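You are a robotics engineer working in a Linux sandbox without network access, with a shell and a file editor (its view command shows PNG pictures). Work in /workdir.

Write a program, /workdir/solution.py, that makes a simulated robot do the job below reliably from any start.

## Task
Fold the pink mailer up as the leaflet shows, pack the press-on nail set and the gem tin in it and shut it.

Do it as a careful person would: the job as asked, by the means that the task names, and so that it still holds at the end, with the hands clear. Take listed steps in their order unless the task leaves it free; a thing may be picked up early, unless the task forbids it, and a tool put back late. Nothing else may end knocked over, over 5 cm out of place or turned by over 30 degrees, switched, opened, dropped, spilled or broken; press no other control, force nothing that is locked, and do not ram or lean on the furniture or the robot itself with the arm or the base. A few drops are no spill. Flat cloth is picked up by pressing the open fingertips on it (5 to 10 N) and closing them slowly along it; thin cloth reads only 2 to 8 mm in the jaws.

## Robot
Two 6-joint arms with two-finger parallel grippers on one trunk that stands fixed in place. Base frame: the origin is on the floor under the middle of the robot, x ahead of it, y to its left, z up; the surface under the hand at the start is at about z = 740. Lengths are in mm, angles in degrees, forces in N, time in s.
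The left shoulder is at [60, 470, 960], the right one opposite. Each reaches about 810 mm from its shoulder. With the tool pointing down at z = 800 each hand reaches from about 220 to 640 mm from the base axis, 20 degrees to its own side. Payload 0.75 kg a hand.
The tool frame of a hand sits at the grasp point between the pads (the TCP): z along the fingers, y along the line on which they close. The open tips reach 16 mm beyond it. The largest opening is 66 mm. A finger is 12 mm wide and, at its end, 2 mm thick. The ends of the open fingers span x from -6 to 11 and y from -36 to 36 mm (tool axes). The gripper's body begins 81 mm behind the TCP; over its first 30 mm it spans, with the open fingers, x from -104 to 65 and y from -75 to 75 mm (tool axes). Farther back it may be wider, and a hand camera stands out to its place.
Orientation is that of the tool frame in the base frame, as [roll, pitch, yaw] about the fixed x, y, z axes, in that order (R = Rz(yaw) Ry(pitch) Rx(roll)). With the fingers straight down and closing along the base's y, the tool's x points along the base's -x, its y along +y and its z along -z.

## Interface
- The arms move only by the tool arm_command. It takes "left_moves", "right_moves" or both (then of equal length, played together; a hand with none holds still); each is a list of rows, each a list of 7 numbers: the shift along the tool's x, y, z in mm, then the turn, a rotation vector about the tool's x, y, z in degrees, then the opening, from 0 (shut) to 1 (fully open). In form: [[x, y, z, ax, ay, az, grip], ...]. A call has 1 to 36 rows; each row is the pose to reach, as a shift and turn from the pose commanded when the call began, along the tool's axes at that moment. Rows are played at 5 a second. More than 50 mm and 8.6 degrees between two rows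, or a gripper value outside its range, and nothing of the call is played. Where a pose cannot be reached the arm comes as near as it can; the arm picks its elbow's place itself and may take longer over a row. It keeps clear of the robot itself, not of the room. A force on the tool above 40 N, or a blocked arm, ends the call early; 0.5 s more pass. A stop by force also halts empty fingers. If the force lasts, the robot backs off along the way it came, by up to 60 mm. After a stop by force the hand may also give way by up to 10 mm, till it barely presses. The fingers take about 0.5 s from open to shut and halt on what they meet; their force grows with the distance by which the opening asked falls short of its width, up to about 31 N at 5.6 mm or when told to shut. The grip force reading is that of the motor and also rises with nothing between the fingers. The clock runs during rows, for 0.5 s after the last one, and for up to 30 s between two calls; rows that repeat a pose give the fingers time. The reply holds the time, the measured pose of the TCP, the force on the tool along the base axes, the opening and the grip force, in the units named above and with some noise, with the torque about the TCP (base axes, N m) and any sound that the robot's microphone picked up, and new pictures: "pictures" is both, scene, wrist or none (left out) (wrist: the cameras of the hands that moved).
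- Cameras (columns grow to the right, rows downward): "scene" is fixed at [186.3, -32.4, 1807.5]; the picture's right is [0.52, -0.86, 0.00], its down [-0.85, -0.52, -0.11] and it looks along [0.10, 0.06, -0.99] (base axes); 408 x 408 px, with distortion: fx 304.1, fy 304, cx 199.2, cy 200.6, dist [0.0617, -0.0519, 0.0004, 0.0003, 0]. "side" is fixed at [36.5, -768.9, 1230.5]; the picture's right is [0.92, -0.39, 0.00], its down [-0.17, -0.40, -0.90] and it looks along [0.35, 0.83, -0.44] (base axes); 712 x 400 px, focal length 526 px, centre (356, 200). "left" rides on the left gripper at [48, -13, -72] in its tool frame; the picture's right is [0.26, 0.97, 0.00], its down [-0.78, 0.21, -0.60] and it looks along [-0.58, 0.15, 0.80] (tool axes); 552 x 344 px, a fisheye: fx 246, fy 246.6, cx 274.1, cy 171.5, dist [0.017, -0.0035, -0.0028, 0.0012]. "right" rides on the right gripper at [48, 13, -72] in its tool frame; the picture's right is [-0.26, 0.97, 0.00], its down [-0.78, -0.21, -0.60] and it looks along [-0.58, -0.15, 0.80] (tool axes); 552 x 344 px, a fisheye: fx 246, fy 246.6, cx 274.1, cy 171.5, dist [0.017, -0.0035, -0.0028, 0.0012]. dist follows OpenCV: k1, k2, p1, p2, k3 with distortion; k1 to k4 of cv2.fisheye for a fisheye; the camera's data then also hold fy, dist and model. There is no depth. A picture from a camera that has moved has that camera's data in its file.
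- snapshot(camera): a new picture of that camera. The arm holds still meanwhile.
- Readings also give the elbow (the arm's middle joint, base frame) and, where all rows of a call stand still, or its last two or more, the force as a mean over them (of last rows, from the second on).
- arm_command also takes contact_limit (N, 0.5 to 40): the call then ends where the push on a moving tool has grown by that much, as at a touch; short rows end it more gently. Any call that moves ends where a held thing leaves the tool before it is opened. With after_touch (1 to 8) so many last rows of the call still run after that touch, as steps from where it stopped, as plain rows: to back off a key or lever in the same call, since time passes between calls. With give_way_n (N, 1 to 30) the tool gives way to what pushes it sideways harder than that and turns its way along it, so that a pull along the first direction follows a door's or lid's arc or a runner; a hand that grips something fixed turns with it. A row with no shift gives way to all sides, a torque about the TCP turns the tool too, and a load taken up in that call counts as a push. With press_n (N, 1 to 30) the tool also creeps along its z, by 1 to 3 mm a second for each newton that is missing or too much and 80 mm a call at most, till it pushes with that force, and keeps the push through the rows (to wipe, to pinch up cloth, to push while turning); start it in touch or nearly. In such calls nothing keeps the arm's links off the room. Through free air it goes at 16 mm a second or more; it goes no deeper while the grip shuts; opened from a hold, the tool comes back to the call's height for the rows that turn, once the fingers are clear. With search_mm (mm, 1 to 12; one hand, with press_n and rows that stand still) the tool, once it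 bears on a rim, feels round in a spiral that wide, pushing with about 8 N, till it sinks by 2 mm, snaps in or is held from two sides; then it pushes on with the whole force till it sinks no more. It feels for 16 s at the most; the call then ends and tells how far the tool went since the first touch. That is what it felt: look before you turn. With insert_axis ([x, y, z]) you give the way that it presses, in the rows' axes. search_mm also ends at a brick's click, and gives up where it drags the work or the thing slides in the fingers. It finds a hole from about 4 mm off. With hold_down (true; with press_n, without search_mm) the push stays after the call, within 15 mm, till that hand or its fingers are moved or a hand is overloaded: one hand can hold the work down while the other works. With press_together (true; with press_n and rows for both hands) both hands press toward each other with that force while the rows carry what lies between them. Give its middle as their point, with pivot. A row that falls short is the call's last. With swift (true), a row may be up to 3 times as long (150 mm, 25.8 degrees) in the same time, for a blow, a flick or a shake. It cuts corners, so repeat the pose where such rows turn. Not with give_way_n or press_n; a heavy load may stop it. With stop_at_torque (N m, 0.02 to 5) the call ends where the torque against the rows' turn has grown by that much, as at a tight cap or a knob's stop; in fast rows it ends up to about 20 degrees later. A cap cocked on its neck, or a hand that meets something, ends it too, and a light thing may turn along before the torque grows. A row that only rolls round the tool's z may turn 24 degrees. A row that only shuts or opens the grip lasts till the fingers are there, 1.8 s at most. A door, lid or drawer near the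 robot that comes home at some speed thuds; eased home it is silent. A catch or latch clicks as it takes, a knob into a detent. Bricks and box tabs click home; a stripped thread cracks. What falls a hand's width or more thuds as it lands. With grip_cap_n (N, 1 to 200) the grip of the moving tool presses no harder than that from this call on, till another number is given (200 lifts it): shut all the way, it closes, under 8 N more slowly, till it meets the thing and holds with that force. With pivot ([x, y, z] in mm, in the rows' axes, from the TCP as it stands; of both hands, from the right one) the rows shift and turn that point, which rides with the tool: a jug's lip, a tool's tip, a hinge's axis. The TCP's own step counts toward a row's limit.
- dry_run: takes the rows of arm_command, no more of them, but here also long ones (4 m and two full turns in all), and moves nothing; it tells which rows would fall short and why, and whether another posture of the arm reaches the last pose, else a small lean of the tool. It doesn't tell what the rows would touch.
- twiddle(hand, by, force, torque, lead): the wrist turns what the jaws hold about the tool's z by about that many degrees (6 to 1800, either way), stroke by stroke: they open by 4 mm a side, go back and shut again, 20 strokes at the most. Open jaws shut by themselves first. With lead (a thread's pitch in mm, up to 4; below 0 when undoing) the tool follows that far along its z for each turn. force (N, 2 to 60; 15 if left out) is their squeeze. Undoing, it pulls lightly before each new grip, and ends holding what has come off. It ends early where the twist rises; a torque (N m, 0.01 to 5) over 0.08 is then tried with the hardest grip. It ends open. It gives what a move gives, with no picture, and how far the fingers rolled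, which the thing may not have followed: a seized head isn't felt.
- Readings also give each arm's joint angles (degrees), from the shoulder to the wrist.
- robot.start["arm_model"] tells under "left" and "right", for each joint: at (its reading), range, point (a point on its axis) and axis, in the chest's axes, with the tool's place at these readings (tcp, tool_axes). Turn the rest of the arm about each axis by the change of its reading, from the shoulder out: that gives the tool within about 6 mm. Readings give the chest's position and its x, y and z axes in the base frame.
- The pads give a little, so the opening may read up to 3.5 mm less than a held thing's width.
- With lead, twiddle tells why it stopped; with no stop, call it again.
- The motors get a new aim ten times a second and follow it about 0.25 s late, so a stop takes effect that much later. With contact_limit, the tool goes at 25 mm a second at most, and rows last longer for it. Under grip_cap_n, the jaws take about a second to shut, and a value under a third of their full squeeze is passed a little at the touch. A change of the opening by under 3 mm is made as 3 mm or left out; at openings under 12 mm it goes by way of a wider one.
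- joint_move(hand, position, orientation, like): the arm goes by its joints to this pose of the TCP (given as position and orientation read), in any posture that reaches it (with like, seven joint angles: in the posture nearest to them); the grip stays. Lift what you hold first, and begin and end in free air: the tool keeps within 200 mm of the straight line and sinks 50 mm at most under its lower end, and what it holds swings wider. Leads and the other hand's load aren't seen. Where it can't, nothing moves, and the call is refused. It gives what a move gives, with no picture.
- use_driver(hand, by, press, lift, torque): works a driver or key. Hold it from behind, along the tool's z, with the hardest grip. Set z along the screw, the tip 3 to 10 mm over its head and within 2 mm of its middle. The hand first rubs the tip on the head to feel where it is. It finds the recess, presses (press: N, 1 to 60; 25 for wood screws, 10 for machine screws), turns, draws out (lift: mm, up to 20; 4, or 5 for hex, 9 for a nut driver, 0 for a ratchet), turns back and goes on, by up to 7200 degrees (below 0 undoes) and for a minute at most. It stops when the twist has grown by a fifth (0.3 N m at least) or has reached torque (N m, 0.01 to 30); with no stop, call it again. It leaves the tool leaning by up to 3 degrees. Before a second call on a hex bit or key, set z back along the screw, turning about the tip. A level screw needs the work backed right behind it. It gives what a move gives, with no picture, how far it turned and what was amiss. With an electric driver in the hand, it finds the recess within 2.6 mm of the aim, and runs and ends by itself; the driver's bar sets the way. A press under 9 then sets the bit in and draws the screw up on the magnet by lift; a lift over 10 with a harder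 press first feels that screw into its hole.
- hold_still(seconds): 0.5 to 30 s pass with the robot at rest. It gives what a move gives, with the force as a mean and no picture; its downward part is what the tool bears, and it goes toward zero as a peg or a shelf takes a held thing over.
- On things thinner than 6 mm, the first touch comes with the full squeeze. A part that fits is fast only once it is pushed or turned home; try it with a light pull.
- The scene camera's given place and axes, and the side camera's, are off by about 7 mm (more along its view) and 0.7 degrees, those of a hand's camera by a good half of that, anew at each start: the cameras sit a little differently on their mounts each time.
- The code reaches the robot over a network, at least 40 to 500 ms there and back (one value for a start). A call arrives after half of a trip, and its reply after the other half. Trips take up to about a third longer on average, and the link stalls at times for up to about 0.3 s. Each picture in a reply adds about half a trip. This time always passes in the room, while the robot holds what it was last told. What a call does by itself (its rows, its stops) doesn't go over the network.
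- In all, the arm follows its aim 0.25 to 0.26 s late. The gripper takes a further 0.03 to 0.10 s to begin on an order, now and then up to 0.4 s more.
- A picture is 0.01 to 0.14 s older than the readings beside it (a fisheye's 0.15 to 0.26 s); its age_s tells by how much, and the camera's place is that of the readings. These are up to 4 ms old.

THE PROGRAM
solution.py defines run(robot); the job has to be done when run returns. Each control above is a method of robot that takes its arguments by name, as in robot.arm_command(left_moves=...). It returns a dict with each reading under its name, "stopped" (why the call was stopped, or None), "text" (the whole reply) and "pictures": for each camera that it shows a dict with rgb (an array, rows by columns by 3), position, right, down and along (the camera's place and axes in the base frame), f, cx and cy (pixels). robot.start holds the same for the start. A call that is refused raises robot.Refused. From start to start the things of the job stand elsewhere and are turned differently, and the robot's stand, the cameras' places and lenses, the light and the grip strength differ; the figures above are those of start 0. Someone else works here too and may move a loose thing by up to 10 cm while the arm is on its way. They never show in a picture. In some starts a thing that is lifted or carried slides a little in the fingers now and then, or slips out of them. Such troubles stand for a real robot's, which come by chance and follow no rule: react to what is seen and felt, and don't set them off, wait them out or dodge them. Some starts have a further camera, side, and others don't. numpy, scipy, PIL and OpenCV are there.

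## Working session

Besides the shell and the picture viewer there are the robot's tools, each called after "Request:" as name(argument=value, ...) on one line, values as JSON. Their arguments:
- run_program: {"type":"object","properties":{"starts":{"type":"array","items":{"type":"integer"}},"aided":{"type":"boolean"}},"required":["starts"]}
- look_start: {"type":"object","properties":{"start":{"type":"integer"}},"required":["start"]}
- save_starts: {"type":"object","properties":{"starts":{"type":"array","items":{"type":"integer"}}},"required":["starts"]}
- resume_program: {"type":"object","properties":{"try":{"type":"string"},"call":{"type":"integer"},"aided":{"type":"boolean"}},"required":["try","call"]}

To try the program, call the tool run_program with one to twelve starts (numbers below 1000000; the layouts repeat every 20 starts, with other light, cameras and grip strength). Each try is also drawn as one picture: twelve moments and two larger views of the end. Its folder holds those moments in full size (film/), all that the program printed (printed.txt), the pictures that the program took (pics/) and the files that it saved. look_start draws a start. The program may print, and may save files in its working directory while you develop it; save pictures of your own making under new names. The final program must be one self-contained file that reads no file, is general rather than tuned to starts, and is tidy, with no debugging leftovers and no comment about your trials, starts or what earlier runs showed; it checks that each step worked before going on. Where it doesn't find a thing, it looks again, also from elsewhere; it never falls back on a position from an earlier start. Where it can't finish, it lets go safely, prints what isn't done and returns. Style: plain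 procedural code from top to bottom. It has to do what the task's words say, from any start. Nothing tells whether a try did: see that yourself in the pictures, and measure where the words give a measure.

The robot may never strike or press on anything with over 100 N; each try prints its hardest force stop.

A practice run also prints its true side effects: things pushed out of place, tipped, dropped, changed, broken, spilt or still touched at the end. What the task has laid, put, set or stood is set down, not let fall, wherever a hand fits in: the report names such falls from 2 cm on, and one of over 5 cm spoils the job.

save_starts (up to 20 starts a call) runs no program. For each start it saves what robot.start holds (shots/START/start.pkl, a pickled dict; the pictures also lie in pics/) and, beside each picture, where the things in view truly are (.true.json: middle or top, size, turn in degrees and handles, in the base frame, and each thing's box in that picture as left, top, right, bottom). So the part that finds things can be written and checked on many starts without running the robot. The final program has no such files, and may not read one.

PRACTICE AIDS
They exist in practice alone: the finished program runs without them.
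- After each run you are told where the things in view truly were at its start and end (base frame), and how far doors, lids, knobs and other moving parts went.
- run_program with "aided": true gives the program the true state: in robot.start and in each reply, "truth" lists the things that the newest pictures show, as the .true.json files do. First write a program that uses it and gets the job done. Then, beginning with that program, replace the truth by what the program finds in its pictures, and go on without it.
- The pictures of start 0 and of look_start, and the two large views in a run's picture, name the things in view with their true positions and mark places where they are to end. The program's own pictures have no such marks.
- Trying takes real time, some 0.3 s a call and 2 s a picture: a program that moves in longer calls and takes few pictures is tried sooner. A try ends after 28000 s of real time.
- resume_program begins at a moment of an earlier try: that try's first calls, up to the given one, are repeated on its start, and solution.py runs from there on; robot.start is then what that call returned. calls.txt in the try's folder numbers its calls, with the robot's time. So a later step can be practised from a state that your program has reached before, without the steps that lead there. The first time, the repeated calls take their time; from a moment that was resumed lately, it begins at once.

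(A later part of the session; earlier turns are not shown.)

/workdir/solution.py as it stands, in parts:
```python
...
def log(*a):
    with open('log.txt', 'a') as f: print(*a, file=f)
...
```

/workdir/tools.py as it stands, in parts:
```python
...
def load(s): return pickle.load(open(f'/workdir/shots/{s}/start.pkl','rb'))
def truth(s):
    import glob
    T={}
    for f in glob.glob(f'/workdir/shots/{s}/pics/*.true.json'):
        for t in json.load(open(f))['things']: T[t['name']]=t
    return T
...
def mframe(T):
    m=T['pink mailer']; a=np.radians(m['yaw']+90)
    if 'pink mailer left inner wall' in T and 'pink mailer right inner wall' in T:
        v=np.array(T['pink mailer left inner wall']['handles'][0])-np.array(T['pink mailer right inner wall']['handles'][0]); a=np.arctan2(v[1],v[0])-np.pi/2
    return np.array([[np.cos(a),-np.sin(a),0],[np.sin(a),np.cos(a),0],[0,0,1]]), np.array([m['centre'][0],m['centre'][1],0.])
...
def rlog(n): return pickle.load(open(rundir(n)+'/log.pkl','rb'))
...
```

View /workdir/v/a.png

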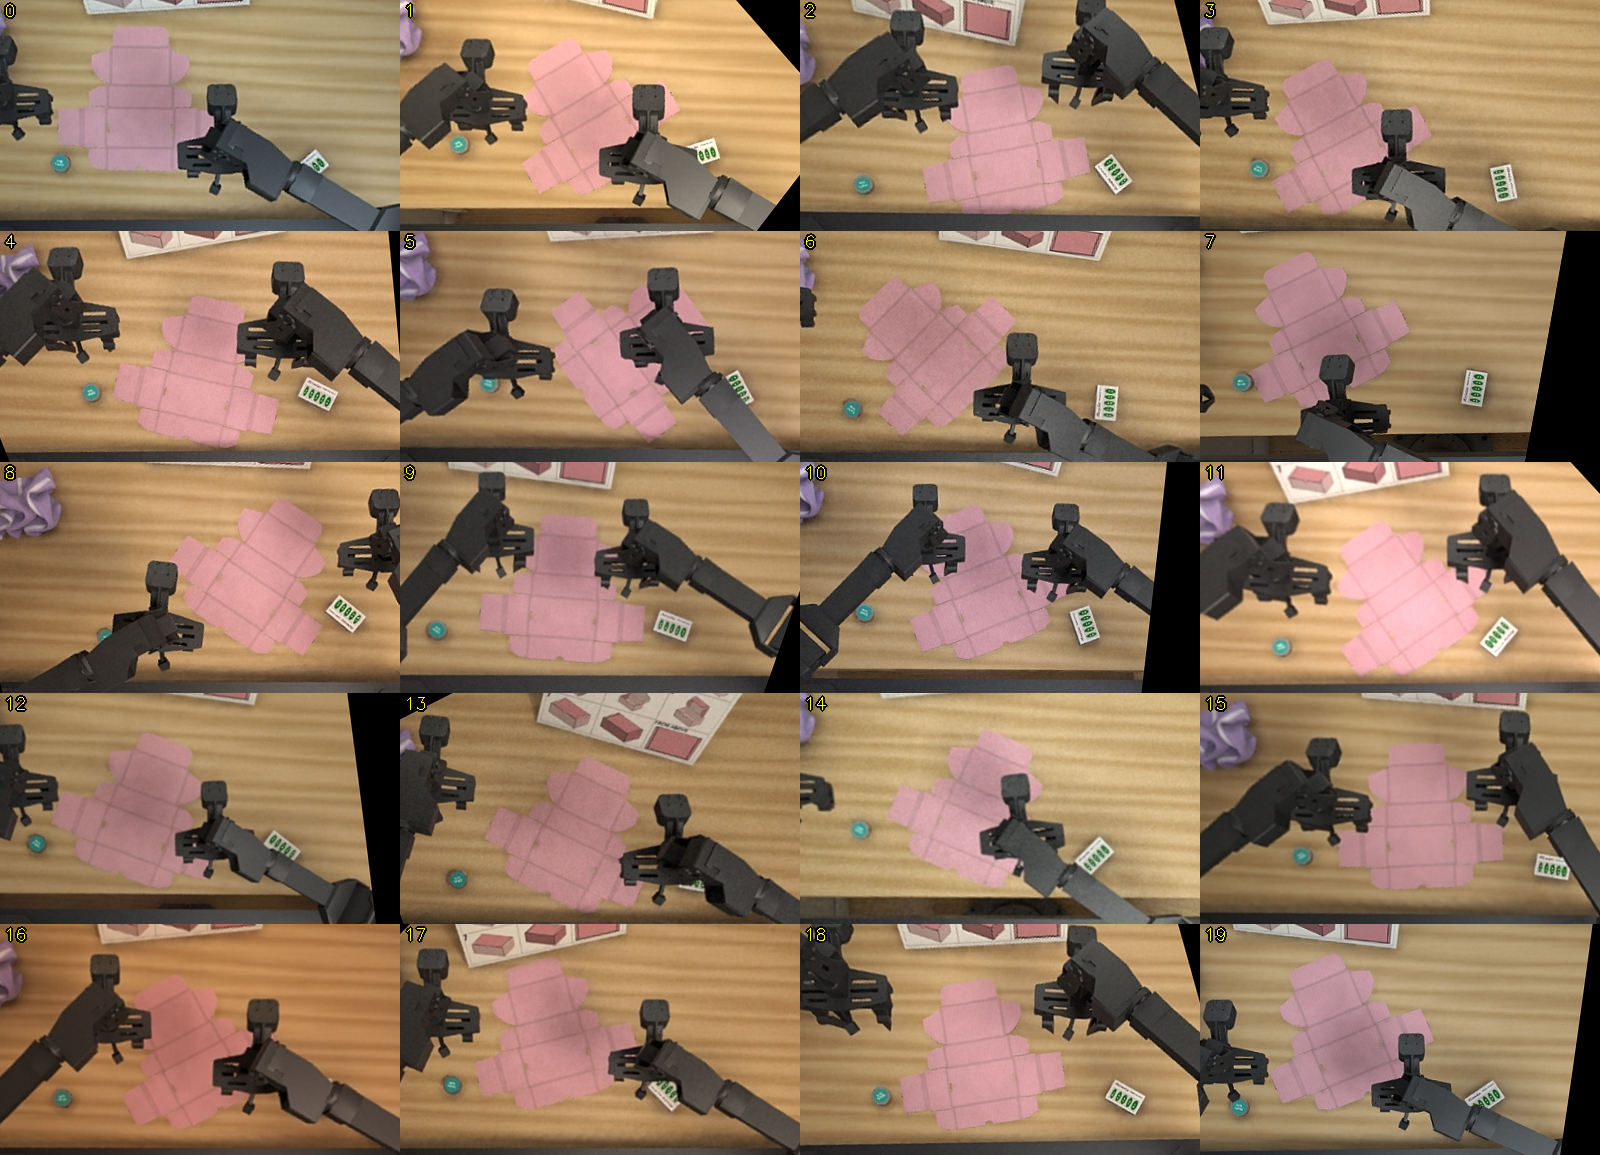

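View /workdir/v/b.png

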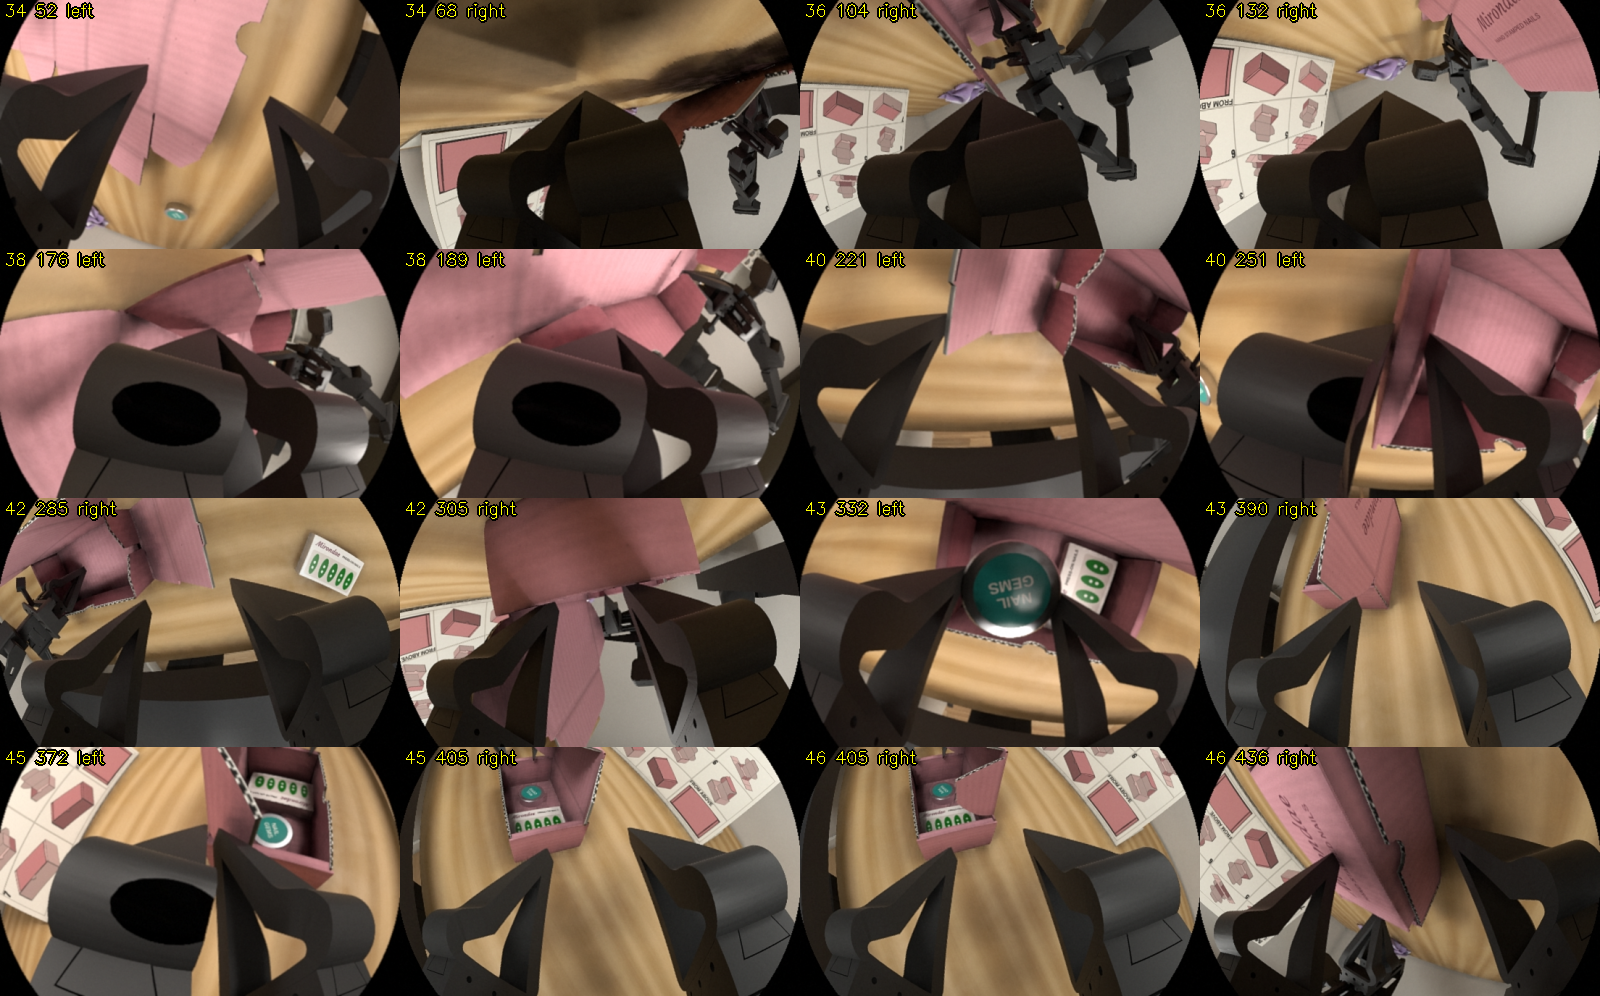

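```bash
cd /workdir && cat e3.py && python -c "
from fit0 import *
np.set_printoptions(precision=2,suppress=True,linewidth=200)
for s in range(20):
    st=load(s); M=mframe(truth(s)); o=[]
    for c in ('scene','left','right'):
        p=st['pictures'][c]; f=p['rgb'].astype(np.float32)+4; ch=np.dstack([np.log(f[...,0]/f[...,1]),np.log(f[...,2]/f[...,1])]).reshape(-1,2); b=f.max(-1).ravel()
        k=ch[:,1]+0.5*ch[:,0]; br=b>70
        h,e=np.histogram(k[br],60,(-1.2,1.2)); t=e[h.argmax()]
        tab=np.median(ch[br&(abs(k-t)<0.12)],0); pk=br&(k>t+0.45)&(ch[:,0]>tab[0]+0.03); dk=(b>25)&(b<70)
        o+=[c[0],tab,np.median(ch[pk],0)-tab if pk.sum()>300 else '-',np.median(ch[dk],0)-tab]
    print(s,*o)
print({k:(v if k!='rgb' else v.shape) for k,v in p.items()})
print([k for k in rlog(46)[2][2]]); print(rlog(46)[-1][2]['text'][:300])
"; ls -l --time-style=full-iso runs/046*/calls.txt runs/046*/solution.py; head -3 runs/046*/calls.txt | cut -c1-200; tail -2 runs/046*/calls.txt | cut -c1-200
```

```text
def run(robot):
    init(robot)
    go(left=[([330,300,950],DOWN,1)], right=[([330,-200,950],DOWN,1)])
    go(left=[([330,130,900],tilted(-90,25,-90),1)], right=[([330,-70,880],DOWN,1)]); snap('left'); show()
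    go(right=[([330,-40,860],DOWN,1)]); snap('left'); show()
    go(right=[([330,-40,860],DOWN,0)]); go(right=[([330,-40,860],DOWN,0,3)]); snap('left'); snap('right')
    go(right=[([330,-70,880],DOWN,0),([330,-50,860],tilted(0,0,-90),0)]); snap('left'); show()
    go(right=[([330,-50,860],tilted(0,0,-90),1,3)]); snap('left'); show()
    go(right=[([330,-50,860],tilted(0,0,-90),0.5,3)]); snap('left'); snap('right'); show()
    go(right=[([330,-50,860],tilted(0,0,-90),0.2,3)]); snap('right'); show()
    dump()
0 s [ 0.11 -0.27] - [-0.2   0.34] l [ 0.22 -0.35] [0.1  0.38] [-0.1   0.29] r [ 0.19 -0.34] [0.11 0.36] [-0.12  0.26]
1 s [ 0.05 -0.11] - [0.01 0.01] l [ 0.2  -0.38] [0.11 0.4 ] [-0.08  0.26] r [ 0.19 -0.37] - [-0.11  0.24]
2 s [ 0.03 -0.07] - [-0.02  0.04] l [ 0.03 -0.07] - [ 0.05 -0.02] r [ 0.2  -0.35] [0.1  0.38] [-0.07  0.25]
3 s [ 0.19 -0.36] [0.11 0.38] [-0.17  0.32] l [ 0.24 -0.42] [0.1 0.4] [-0.09  0.26] r [ 0.2  -0.37] [0.11 0.38] [-0.1   0.26]
4 s [ 0.23 -0.37] [0.1  0.39] [-0.17  0.33] l [ 0.1 -0.1] - [ 0.05 -0.02] r [ 0.21 -0.34] - [-0.08  0.24]
5 s [ 0.22 -0.32] [0.11 0.37] [-0.18  0.32] l [ 0.22 -0.34] [0.1  0.39] [-0.08  0.26] r [ 0.28 -0.36] [0.11 0.38] [-0.08  0.26]
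6 s [ 0.2  -0.36] [0.12 0.38] [-0.18  0.34] l [ 0.1 -0.1] - [0.02 0.01] r [ 0.2  -0.35] [0.11 0.37] [-0.11  0.26]
7 s [ 0.17 -0.33] [0.11 0.38] [-0.17  0.33] l [ 0.18 -0.34] [0.1  0.39] [-0.09  0.26] r [ 0.18 -0.34] [0.11 0.37] [-0.09  0.24]
8 s [ 0.25 -0.39] [0.1  0.39] [-0.16  0.32] l [ 0.29 -0.42] - [-0.07  0.23] r [ 0.42 -0.49] [0.11 0.4 ] [-0.03  0.2 ]
9 s [ 0.21 -0.35] [0.1  0.38] [-0.18  0.33] l [ 0.22 -0.36] [0.1  0.39] [-0.09  0.26] r [ 0.25 -0.38] [0.1  0.39] [-0.05  0.24]
10 s [ 0.18 -0.3 ] [0.11 0.38] [-0.18  0.33] l [ 0.18 -0.33] [0.11 0.39] [-0.08  0.26] r [ 0.23 -0.34] - [-0.07  0.23]
11 s [ 0.06 -0.04] - [0.   0.02] l [ 0.21 -0.33] - [-0.09  0.25] r [ 0.2 -0.3] [0.1  0.37] [-0.09  0.25]
12 s [ 0.21 -0.38] [0.12 0.39] [-0.18  0.34] l [ 0.06 -0.1 ] - [ 0.03 -0.  ] r [ 0.17 -0.35] [0.12 0.38] [-0.1   0.25]
13 s [ 0.23 -0.38] [0.12 0.39] [-0.18  0.33] l [ 0.19 -0.37] [0.11 0.39] [-0.12  0.28] r [ 0.19 -0.38] [0.11 0.4 ] [-0.1   0.26]
14 s [ 0.16 -0.34] [0.12 0.38] [-0.18  0.31] l [ 0.2  -0.36] [0.11 0.39] [-0.09  0.26] r [ 0.19 -0.36] - [-0.07  0.22]
15 s [ 0.03 -0.07] - [-0.03  0.05] l [ 0.21 -0.36] [0.1  0.39] [-0.09  0.27] r [ 0.25 -0.37] [0.11 0.38] [-0.07  0.22]
16 s [ 0.36 -0.47] [0.11 0.37] [-0.17  0.33] l [ 0.19 -0.41] [0.11 0.4 ] [-0.11  0.28] r [ 0.18 -0.38] [0.11 0.38] [-0.12  0.27]
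17 s [ 0.09 -0.11] - [0.   0.01] l [ 0.1  -0.16] - [ 0.05 -0.03] r [ 0.27 -0.45] [0.1  0.41] [-0.04  0.21]
18 s [ 0.21 -0.36] [0.1  0.38] [-0.19  0.34] l [ 0.23 -0.38] [0.1  0.39] [-0.1   0.26] r [ 0.19 -0.36] [0.11 0.39] [-0.08  0.26]
19 s [ 0.15 -0.3 ] [0.13 0.38] [-0.19  0.34] l [ 0.21 -0.35] [0.1  0.39] [-0.09  0.26] r [ 0.16 -0.32] [0.13 0.39] [-0.07  0.24]
{'position': array([ 239.2,    9.3, 1016.9]), 'right': array([ 0.25,  0.97, -0.02]), 'down': array([ 0.78, -0.19,  0.59]), 'along': array([ 0.57, -0.17, -0.8 ]), 'f': 246.0, 'cx': 274.1, 'cy': 171.5, 'fy': 246.6, 'dist': array([ 0.02, -0.  , -0.  ,  0.  ]), 'model': 'fisheye', 'age_s': 0.19, 'rgb': (344, 552, 3)}
['stopped', 'text', 'time', 'left_position', 'left_orientation', 'left_force', 'left_ft_torque', 'left_opening', 'left_finger_force', 'left_joint angles', 'left_elbow', 'right_position', 'right_orientation', 'right_force', 'right_ft_torque', 'right_opening', 'right_finger_force', 'right_joint angles', 'right_elbow', "right joints allow a turn about the tool's z of", 'chest position', 'chest axes', 'stops so far', 'truth', 'pictures']
taken
-rw-r--r-- 1 agent agent  9838 1970-01-01 00:00:00.000000000 +0000 runs/046_start18/calls.txt
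-rw-r--r-- 1 agent agent 51506 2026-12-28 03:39:30.182959715 +0000 runs/046_start18/solution.py
1 2.7 s arm_command
2 4.1 s arm_command
3 7.4 s arm_command
443 843.8 s hold_still
444 844.3 s snapshot
```

```bash
cd /workdir && cat e26.py e28.py e35.py | cut -c1-260; for n in 034 035 036 037; do cat runs/$n*/log.txt | grep -v WARN | cut -c1-150; done; python -c "
from tools import *
for s in range(20):
    T=truth(s); m=T['pink mailer']; print(s,m['centre'][:2],round(m['yaw']+90),*[(k[:4],T[k]['centre'][:2],T[k]['yaw']) for k in T if k in('gem tin','press-on nail set')],*[(k[:4],T[k].get('centre')) for k in T if 'leaf' in k])
"
```

```text
def main(robot):
    init(robot,(29,34)); h='left'; sync()
    def e(z,out=0,P=0,U=0): return W((-51.5-np.sqrt(59.5**2-z*z)-out,26,z),Ry(-5)@lean(h,90,0,-90),1,1,F=(P,0,U))
    go(**{h: over(h, e(15,7), 30)}, step=40, astep=8)
    go(**{h: [e(-1,7)]}, step=4); z0=tip(h)[2]; P=12
    against(h,[dict(e(z0-0.5,0,P),n=7),dict(e(z0+3,0,P,3),n=8),dict(e(z0+10,0,P,3),n=7)],k=0.5); see('z10',h,h=h)
    against(h,[dict(e(z0+18,0,9,2),n=6)],k=0.5); see('z18',h,h=h)
    against(h,[dict(e(z0+30,0,6,1),n=5)],k=0.5); see('z30',h,h=h)
    if ang('front wall')<20: return
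    against(h,[fwall(h,45,58,3,3),fwall(h,56,54,0,3),fwall(h,62,50,0,3),fwall(h,75,45,0,3.5),fwall(h,90,44,0,3.5)],6,k=0.5); see('f90',h=h)
    against(h,[fwall(h,a,44,0,3.5) for a in range(100,147,8)]+[fwall(h,146,44,0,4)],6,k=0.5); see('f146',h,'scene','side',h=h)
    against(h,[fwall(h,152,44,0,7)],6,k=0.5); see('f152',h,h=h)
    against(h,[fwall(h,a,44) for a in range(136,60,-10)]+[fwall(h,62,80)],15); see('rest',h=h)
def main(robot):
    init(robot,(32,39)); h='left'
    for t,P,U,y,n in ((5,8,1.5,30,2),(5,12,1.5,30,2),(12,8,1.5,30,2),(0,8,1.5,30,2),(5,8,1.5,30,6)):
        def e(z,out=0,P=0,U=0): a=np.degrees(np.arcsin(z/162.5)); return W((51.5-np.sqrt(162.5**2-z*z)-out,y,z),Ry(-t)@lean(h,90,0,-90),1,1,F=Ry(a)@V(P,0,U))
        go(**{h: over(h, e(15,7), 30)}, step=40, astep=8)
        go(**{h: [e(-1,7)]}, step=4); z0=tip(h)[2]; out=[]
        against(h,[dict(e(z0-0.5,0,P),n=6)],k=0.5); out.append((tip(h),))
        for z,k in ((4,9),(9,n),(14,n),(19,n),(24,n),(29,n)):
            against(h,[dict(e(z0+z,0,P,U),n=k)],k=0.5); snap('left'); b,f=ang('back wall'),ang('front wall'); out.append((tip(h),'edge %.1f'%(103*cs(b)[1]+59.5*cs(b+f)[1]),b,f))
            if z>10 and b<0.5: break
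        log(t,P,U,n,'z0 %.1f'%z0,S['n'],S['T']['pink mailer']['centre'],S['T']['pink mailer']['yaw'])
        for o in out: log('   ',*o)
        against(h,[e(15),e(15,12)]); snap('left'); log('rest',ang('back wall'))
def main(robot):
    init(robot,(40,246)); h='left'; o='right'
    go(left=[clamp(h,50,25,42),clamp(h,52,10,39)],step=8); see('low',h,h=h)
    for gap in (30,22,16,11,7):
        go(left=[dict(clamp(h,90-gap,10,gap),n=3)]); st('g%d %.1f %.1f'%(gap,S['r']['left_opening'],S['r']['left_finger_force']),[h]); see('',h,h=h)
    go(left=[dict(clamp(h,78,10,14),n=4)]); st('open'); see('',h,h=h)
    go(left=[dict(clamp(h,70,10,30),n=4)]); st('open'); see('',h,'scene','side',h=h)
down [-116.3   30.1    0.2]
edge [-107.2   30.6    0.6]
up [-107.4   30.9    2.1]
47 l29 L(-89 32 75)e(2 2 -4)F(-8 -1 -5) | fw=7 bw=25 low=2 row=2 | (387 -13 763) -97.0 25
50 l50 L(-54 32 122)e(-0 2 -3)F(-15 10 4) | fw=7 bw=46 low=2 row=3 | (398 -14 779) -97.0 46
53 left L(-118 32 66)e(-0 2 -3)F(7 -11 -5) | bw=16 low=3 row=3 | (384 -13 756) -97.0 16
55 free L(-124 28 67)e(-1 2 -2)F(5 -8 -3) R(76 -153 100)e(-0 -2 -4)F(9 7 -3) | bw=16 | (384 -13 756) -97.0 17
58 hold L(-78 31 3)e(-0 1 -1)F(-1 -2 20) R(75 -154 102)e(-1 -3 -2)F(4 3 -2) | bw=16 | (382 -12 742) -97.0 
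62 under R(176 -115 9)e(3 -3 -2)F(-9 -7 5) | bw=16 | (382 -12 742) -97.0 
66 w48 R(85 -119 172)e(3 -7 -6)F(9 2 -6) | fw=34 bw=32 l=2 low=3 rlw=11 | (375 -9 771) -95.0 35
69 back R(171 -113 12)e(-0 -1 -2)F(-8 -4 5) | fw=10 bw=19 low=2 row=2 | (385 -8 750) -94.0 10
72 free L(-77 91 83)e(-1 2 -1)F(6 -7 -5) R(164 -179 9)e(0 -4 -5)F(9 4 -7) | fw=11 bw=19 | (386 -9 756) -95.0 16
75 hold L(-78 89 84)e(-1 3 0)F(3 -4 -4) R(15 -41 4)e(1 -2 0)F(-4 -7 29) | fw=11 bw=16 | (385 -7 741) -96.0 
78 at L(-120 31 4)e(2 1 1)F(2 -2 3) | fw=11 bw=16 | (385 -6 741) -96.0 
81 f90 L(-60 35 46)e(-7 -5 -1)F(2 -11 -5) | fw=82 bw=16 | (385 -6 741) -96.0 
85 f146 L(-14 43 34)e(-0 -3 5)F(-10 6 10) | fw=142 bw=16 lfe=-16 rfe=-16 | (387 -6 741) -96.0 
87 f152 L(-12 43 31)e(-0 -2 7)F(-11 6 15) | fw=147 bw=16 lfe=-28 rfe=-28 | (387 -6 741) -96.0 
90 rest L(-87 35 40)e(1 2 -1)F(4 -4 -1) | fw=84 bw=16 lfe=-11 rfe=-11 | (387 -6 741) -96.0 
95 hold L(-10 30 4)e(-0 2 0)F(-3 1 22) R(13 -164 103)e(1 -4 -1)F(4 3 -4) | fw=83 bw=16 lfe=-11 rfe=-11 | (387 -6 741) -96.0 
101 w104 R(32 -114 116)e(-0 -2 -3)F(8 3 -5) | fw=83 bw=13 lfe=-11 rfe=-11 | (388 -5 741) -96.0 
104 back R(156 -114 62)e(1 -2 -1)F(-9 -3 3) | fw=83 bw=13 lfe=-11 rfe=-11 rlw=16 | (388 -5 741) -96.0 
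89 f158 L(-10 42 28)e(-2 -3 7)F(-13 7 18) | fw=154 bw=16 lfe=-53 rfe=-53 | (387 -6 741) -96.0 
92 f164 L(-6 42 21)e(-1 -3 5)F(-10 4 17) | fw=161 bw=16 lfe=-76 rfe=-76 | (387 -6 741) -96.0 
95 rest L(-81 38 41)e(-2 3 -3)F(6 -7 -4) | fw=93 bw=16 lfe=-39 rfe=-39 | (387 -6 741) -96.0 
100 hold L(-12 28 4)e(-0 1 0)F(5 -4 21) R(14 -165 104)e(-0 -5 0)F(3 3 -2) | fw=90 bw=16 lfe=-39 rfe=-39 | (388 -5 741) -97.0 
106 w104 R(26 -65 165)e(12 -8 -3)F(11 5 -4) | fw=90 bw=92 l=15 lfe=-39 rfe=-39 | (388 -4 741) -95.0 
109 back R(196 -61 95)e(2 -3 -1)F(-13 -6 3) | fw=90 bw=44 l=3 lfe=-39 rfe=-39 | (388 -4 741) -95.0 
113 hold L(-19 135 4)e(-0 0 -0)F(-3 2 22) R(194 -69 94)e(3 -4 -2)F(-6 -3 2) | fw=90 bw=44 l=3 lfe=-39 rfe=-39 | (389 -5 742) -95.0 
116 b110 R(4 -59 161)e(3 -4 -3)F(10 5 -4) | fw=90 bw=103 l=8 lfe=-39 rfe=-39 | (389 -5 743) -96.0 1
120 b138 R(16 -52 41)e(5 -2 -0)F(-3 -6 4) | fw=90 bw=136 l=4 lfe=-39 lbe=-3 rfe=-39 rbe=-2 | (389 -5 742) -95.0 
123 b148 R(19 -53 35)e(11 -3 3)F(3 -1 12) | fw=90 bw=141 l=4 lfe=-39 lbe=-9 rfe=-39 rbe=-8 | (389 -5 741) -95.0 
126 b156 R(18 -53 31)e(13 -3 6)F(7 1 15) | fw=90 bw=145 l=4 lfe=-39 lbe=-19 rfe=-39 rbe=-19 | (389 -5 741) -95.0 
129 b163 R(17 -53 29)e(14 -3 10)F(6 -2 21) | fw=90 bw=149 lfe=-39 lbe=-28 rfe=-39 rbe=-28 | (389 -5 741) -96.0 
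134 rest R(125 -63 155)e(2 -5 -1)F(-10 -5 1) | fw=90 bw=115 l=3 lfe=-39 lbe=-12 rfe=-39 rbe=-12 | (387 -5 742) -96.0 
113 hold L(-16 135 4)e(4 -0 0)F(-1 2 22) R(196 -66 94)e(3 -4 -2)F(-6 -3 1) | fw=90 bw=44 l=3 lfe=-39 rfe=-39 | (388 -4 742) -96.0 
116 b110 R(4 -59 160)e(3 -4 -4)F(8 6 -4) | fw=90 bw=104 l=8 lfe=-39 rfe=-39 | (388 -4 743) -96.0 1
119 b138 R(4 -49 51)e(1 1 2)F(-5 -6 7) | fw=90 bw=138 l=6 lfe=-39 lbe=-4 rfe=-39 rbe=-4 | (388 -4 741) -96.0 
122 b146 R(2 -49 45)e(2 1 6)F(7 -0 16) | fw=90 bw=145 l=8 lfe=-39 lbe=-18 rfe=-39 rbe=-18 | (388 -4 741) -96.0 
125 b153 R(-1 -49 40)e(3 1 7)F(9 0 24) | fw=89 bw=150 lfe=-39 lbe=-31 rfe=-39 rbe=-31 | (388 -4 741) -96.0 
128 b160 R(-4 -50 36)e(4 0 10)F(5 -4 27) | fw=80 bw=156 l=-7 lfe=-39 lbe=-51 rfe=-39 rbe=-51 | (388 -4 741) -96.0 
134 rest R(117 -150 205)e(1 -4 -4)F(9 5 -3) | fw=80 bw=93 lfe=-39 lbe=-32 rfe=-39 rbe=-32 | (388 -4 742) -96.0 
139 back ear 30 R(43 -117 29)e(1 -1 -2)F(7 2 -6) | fw=80 bw=93 lfe=-39 lbe=-32 rfe=-39 rbe=24 | (388 -4 742) -96.0 
141 back ear 110 R(18 -80 31)e(4 -2 1)F(-4 -4 1) | fw=80 bw=86 lfe=-39 lbe=-32 rfe=-39 rbe=104 | (388 -4 742) -96.0 
143 back ear 165 R(39 -54 31)e(5 -2 -0)F(-4 -7 5) | fw=80 bw=78 lfe=-39 lbe=-32 rfe=-39 rbe=161 | (388 -4 742) -96.0 
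148 left R(12 -147 62)e(3 -1 -1)F(4 4 -7) | fw=80 bw=78 lfe=-39 lbe=-32 rfe=-39 rbe=89 | (388 -4 742) -96.0 
153 front ear 30 R(-51 -119 30)e(3 -1 0)F(-3 -2 -4) | fw=98 bw=78 lfe=-39 lbe=-32 rfe=7 rbe=89 | (388 -4 742) -96.0 
155 front ear 110 R(-22 -86 33)e(-4 -3 -3)F(-9 -14 7) | fw=106 bw=78 lfe=-39 lbe=-32 row=-5 rwt=2 rfe=22 rbe=89 | (406 -1 743) -89.0 1
157 front ear 165 R(-33 -54 31)e(-1 -2 -2)F(-3 -8 3) | fw=93 bw=80 lfe=-39 lbe=-32 rfe=5 rbe=89 | (412 1 742) -87.0 
162 left R(-21 -123 89)e(4 -2 -2)F(5 6 -4) | fw=93 bw=80 lfe=-39 lbe=-32 rfe=5 rbe=89 | (412 1 742) -87.0 
0 [415.0, 143.0] -1 ('pres', [307.0, -295.0], -49.0) ('gem ', [323.0, 345.0], -101.0)
1 [404.0, 8.0] 31 ('pres', [358.0, -247.0], -73.0) ('gem ', [382.0, 370.0], -69.0)
2 [307.0, -19.0] 12 ('pres', [297.0, -291.0], 38.0) ('gem ', [262.0, 343.0], -75.0)
3 [353.0, 129.0] 29 ('pres', [294.0, -263.0], -168.0) ('gem ', [323.0, 365.0], -113.0)
4 [322.0, 29.0] -14 ('pres', [328.0, -284.0], -117.0) ('gem ', [337.0, 297.0], -73.0)
5 [382.0, -37.0] -53 ('pres', [324.0, -354.0], 29.0) ('gem ', [337.0, 281.0], -107.0)
6 [394.0, 128.0] 45 ('pres', [300.0, -284.0], -5.0) ('gem ', [281.0, 371.0], -124.0)
7 [437.0, 182.0] 25 ('pres', [338.0, -193.0], -10.0) ('gem ', [360.0, 405.0], -90.0)
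8 [395.0, -107.0] -34 ('pres', [346.0, -364.0], 51.0) ('gem ', [283.0, 250.0], -82.0)
9 [345.0, 79.0] -4 ('pres', [322.0, -203.0], -110.0) ('gem ', [309.0, 400.0], -125.0)
10 [386.0, 30.0] 22 ('pres', [334.0, -214.0], 19.0) ('gem ', [364.0, 359.0], -113.0)
11 [355.0, -54.0] 34 ('pres', [300.0, -265.0], 140.0) ('gem ', [278.0, 295.0], -71.0)
12 [371.0, 172.0] -20 ('pres', [337.0, -208.0], 53.0) ('gem ', [346.0, 419.0], -129.0)
13 [343.0, 93.0] -25 ('pres', [286.0, -244.0], -100.0) ('gem ', [284.0, 370.0], -77.0)
14 [386.0, 74.0] -23 ('pres', [327.0, -246.0], -45.0) ('gem ', [391.0, 351.0], -118.0)
15 [355.0, -55.0] 3 ('pres', [301.0, -394.0], -100.0) ('gem ', [324.0, 247.0], -60.0)
16 [375.0, 3.0] 28 ('pres', [318.0, -299.0], -7.0) ('gem ', [308.0, 363.0], -86.0)
17 [406.0, 109.0] 15 ('pres', [319.0, -176.0], 45.0) ('gem ', [337.0, 379.0], -102.0)
18 [347.0, 48.0] 8 ('pres', [299.0, -318.0], -120.0) ('gem ', [313.0, 308.0], -62.0)
19 [415.0, 125.0] 22 ('pres', [301.0, -213.0], -56.0) ('gem ', [285.0, 412.0], -104.0)
```

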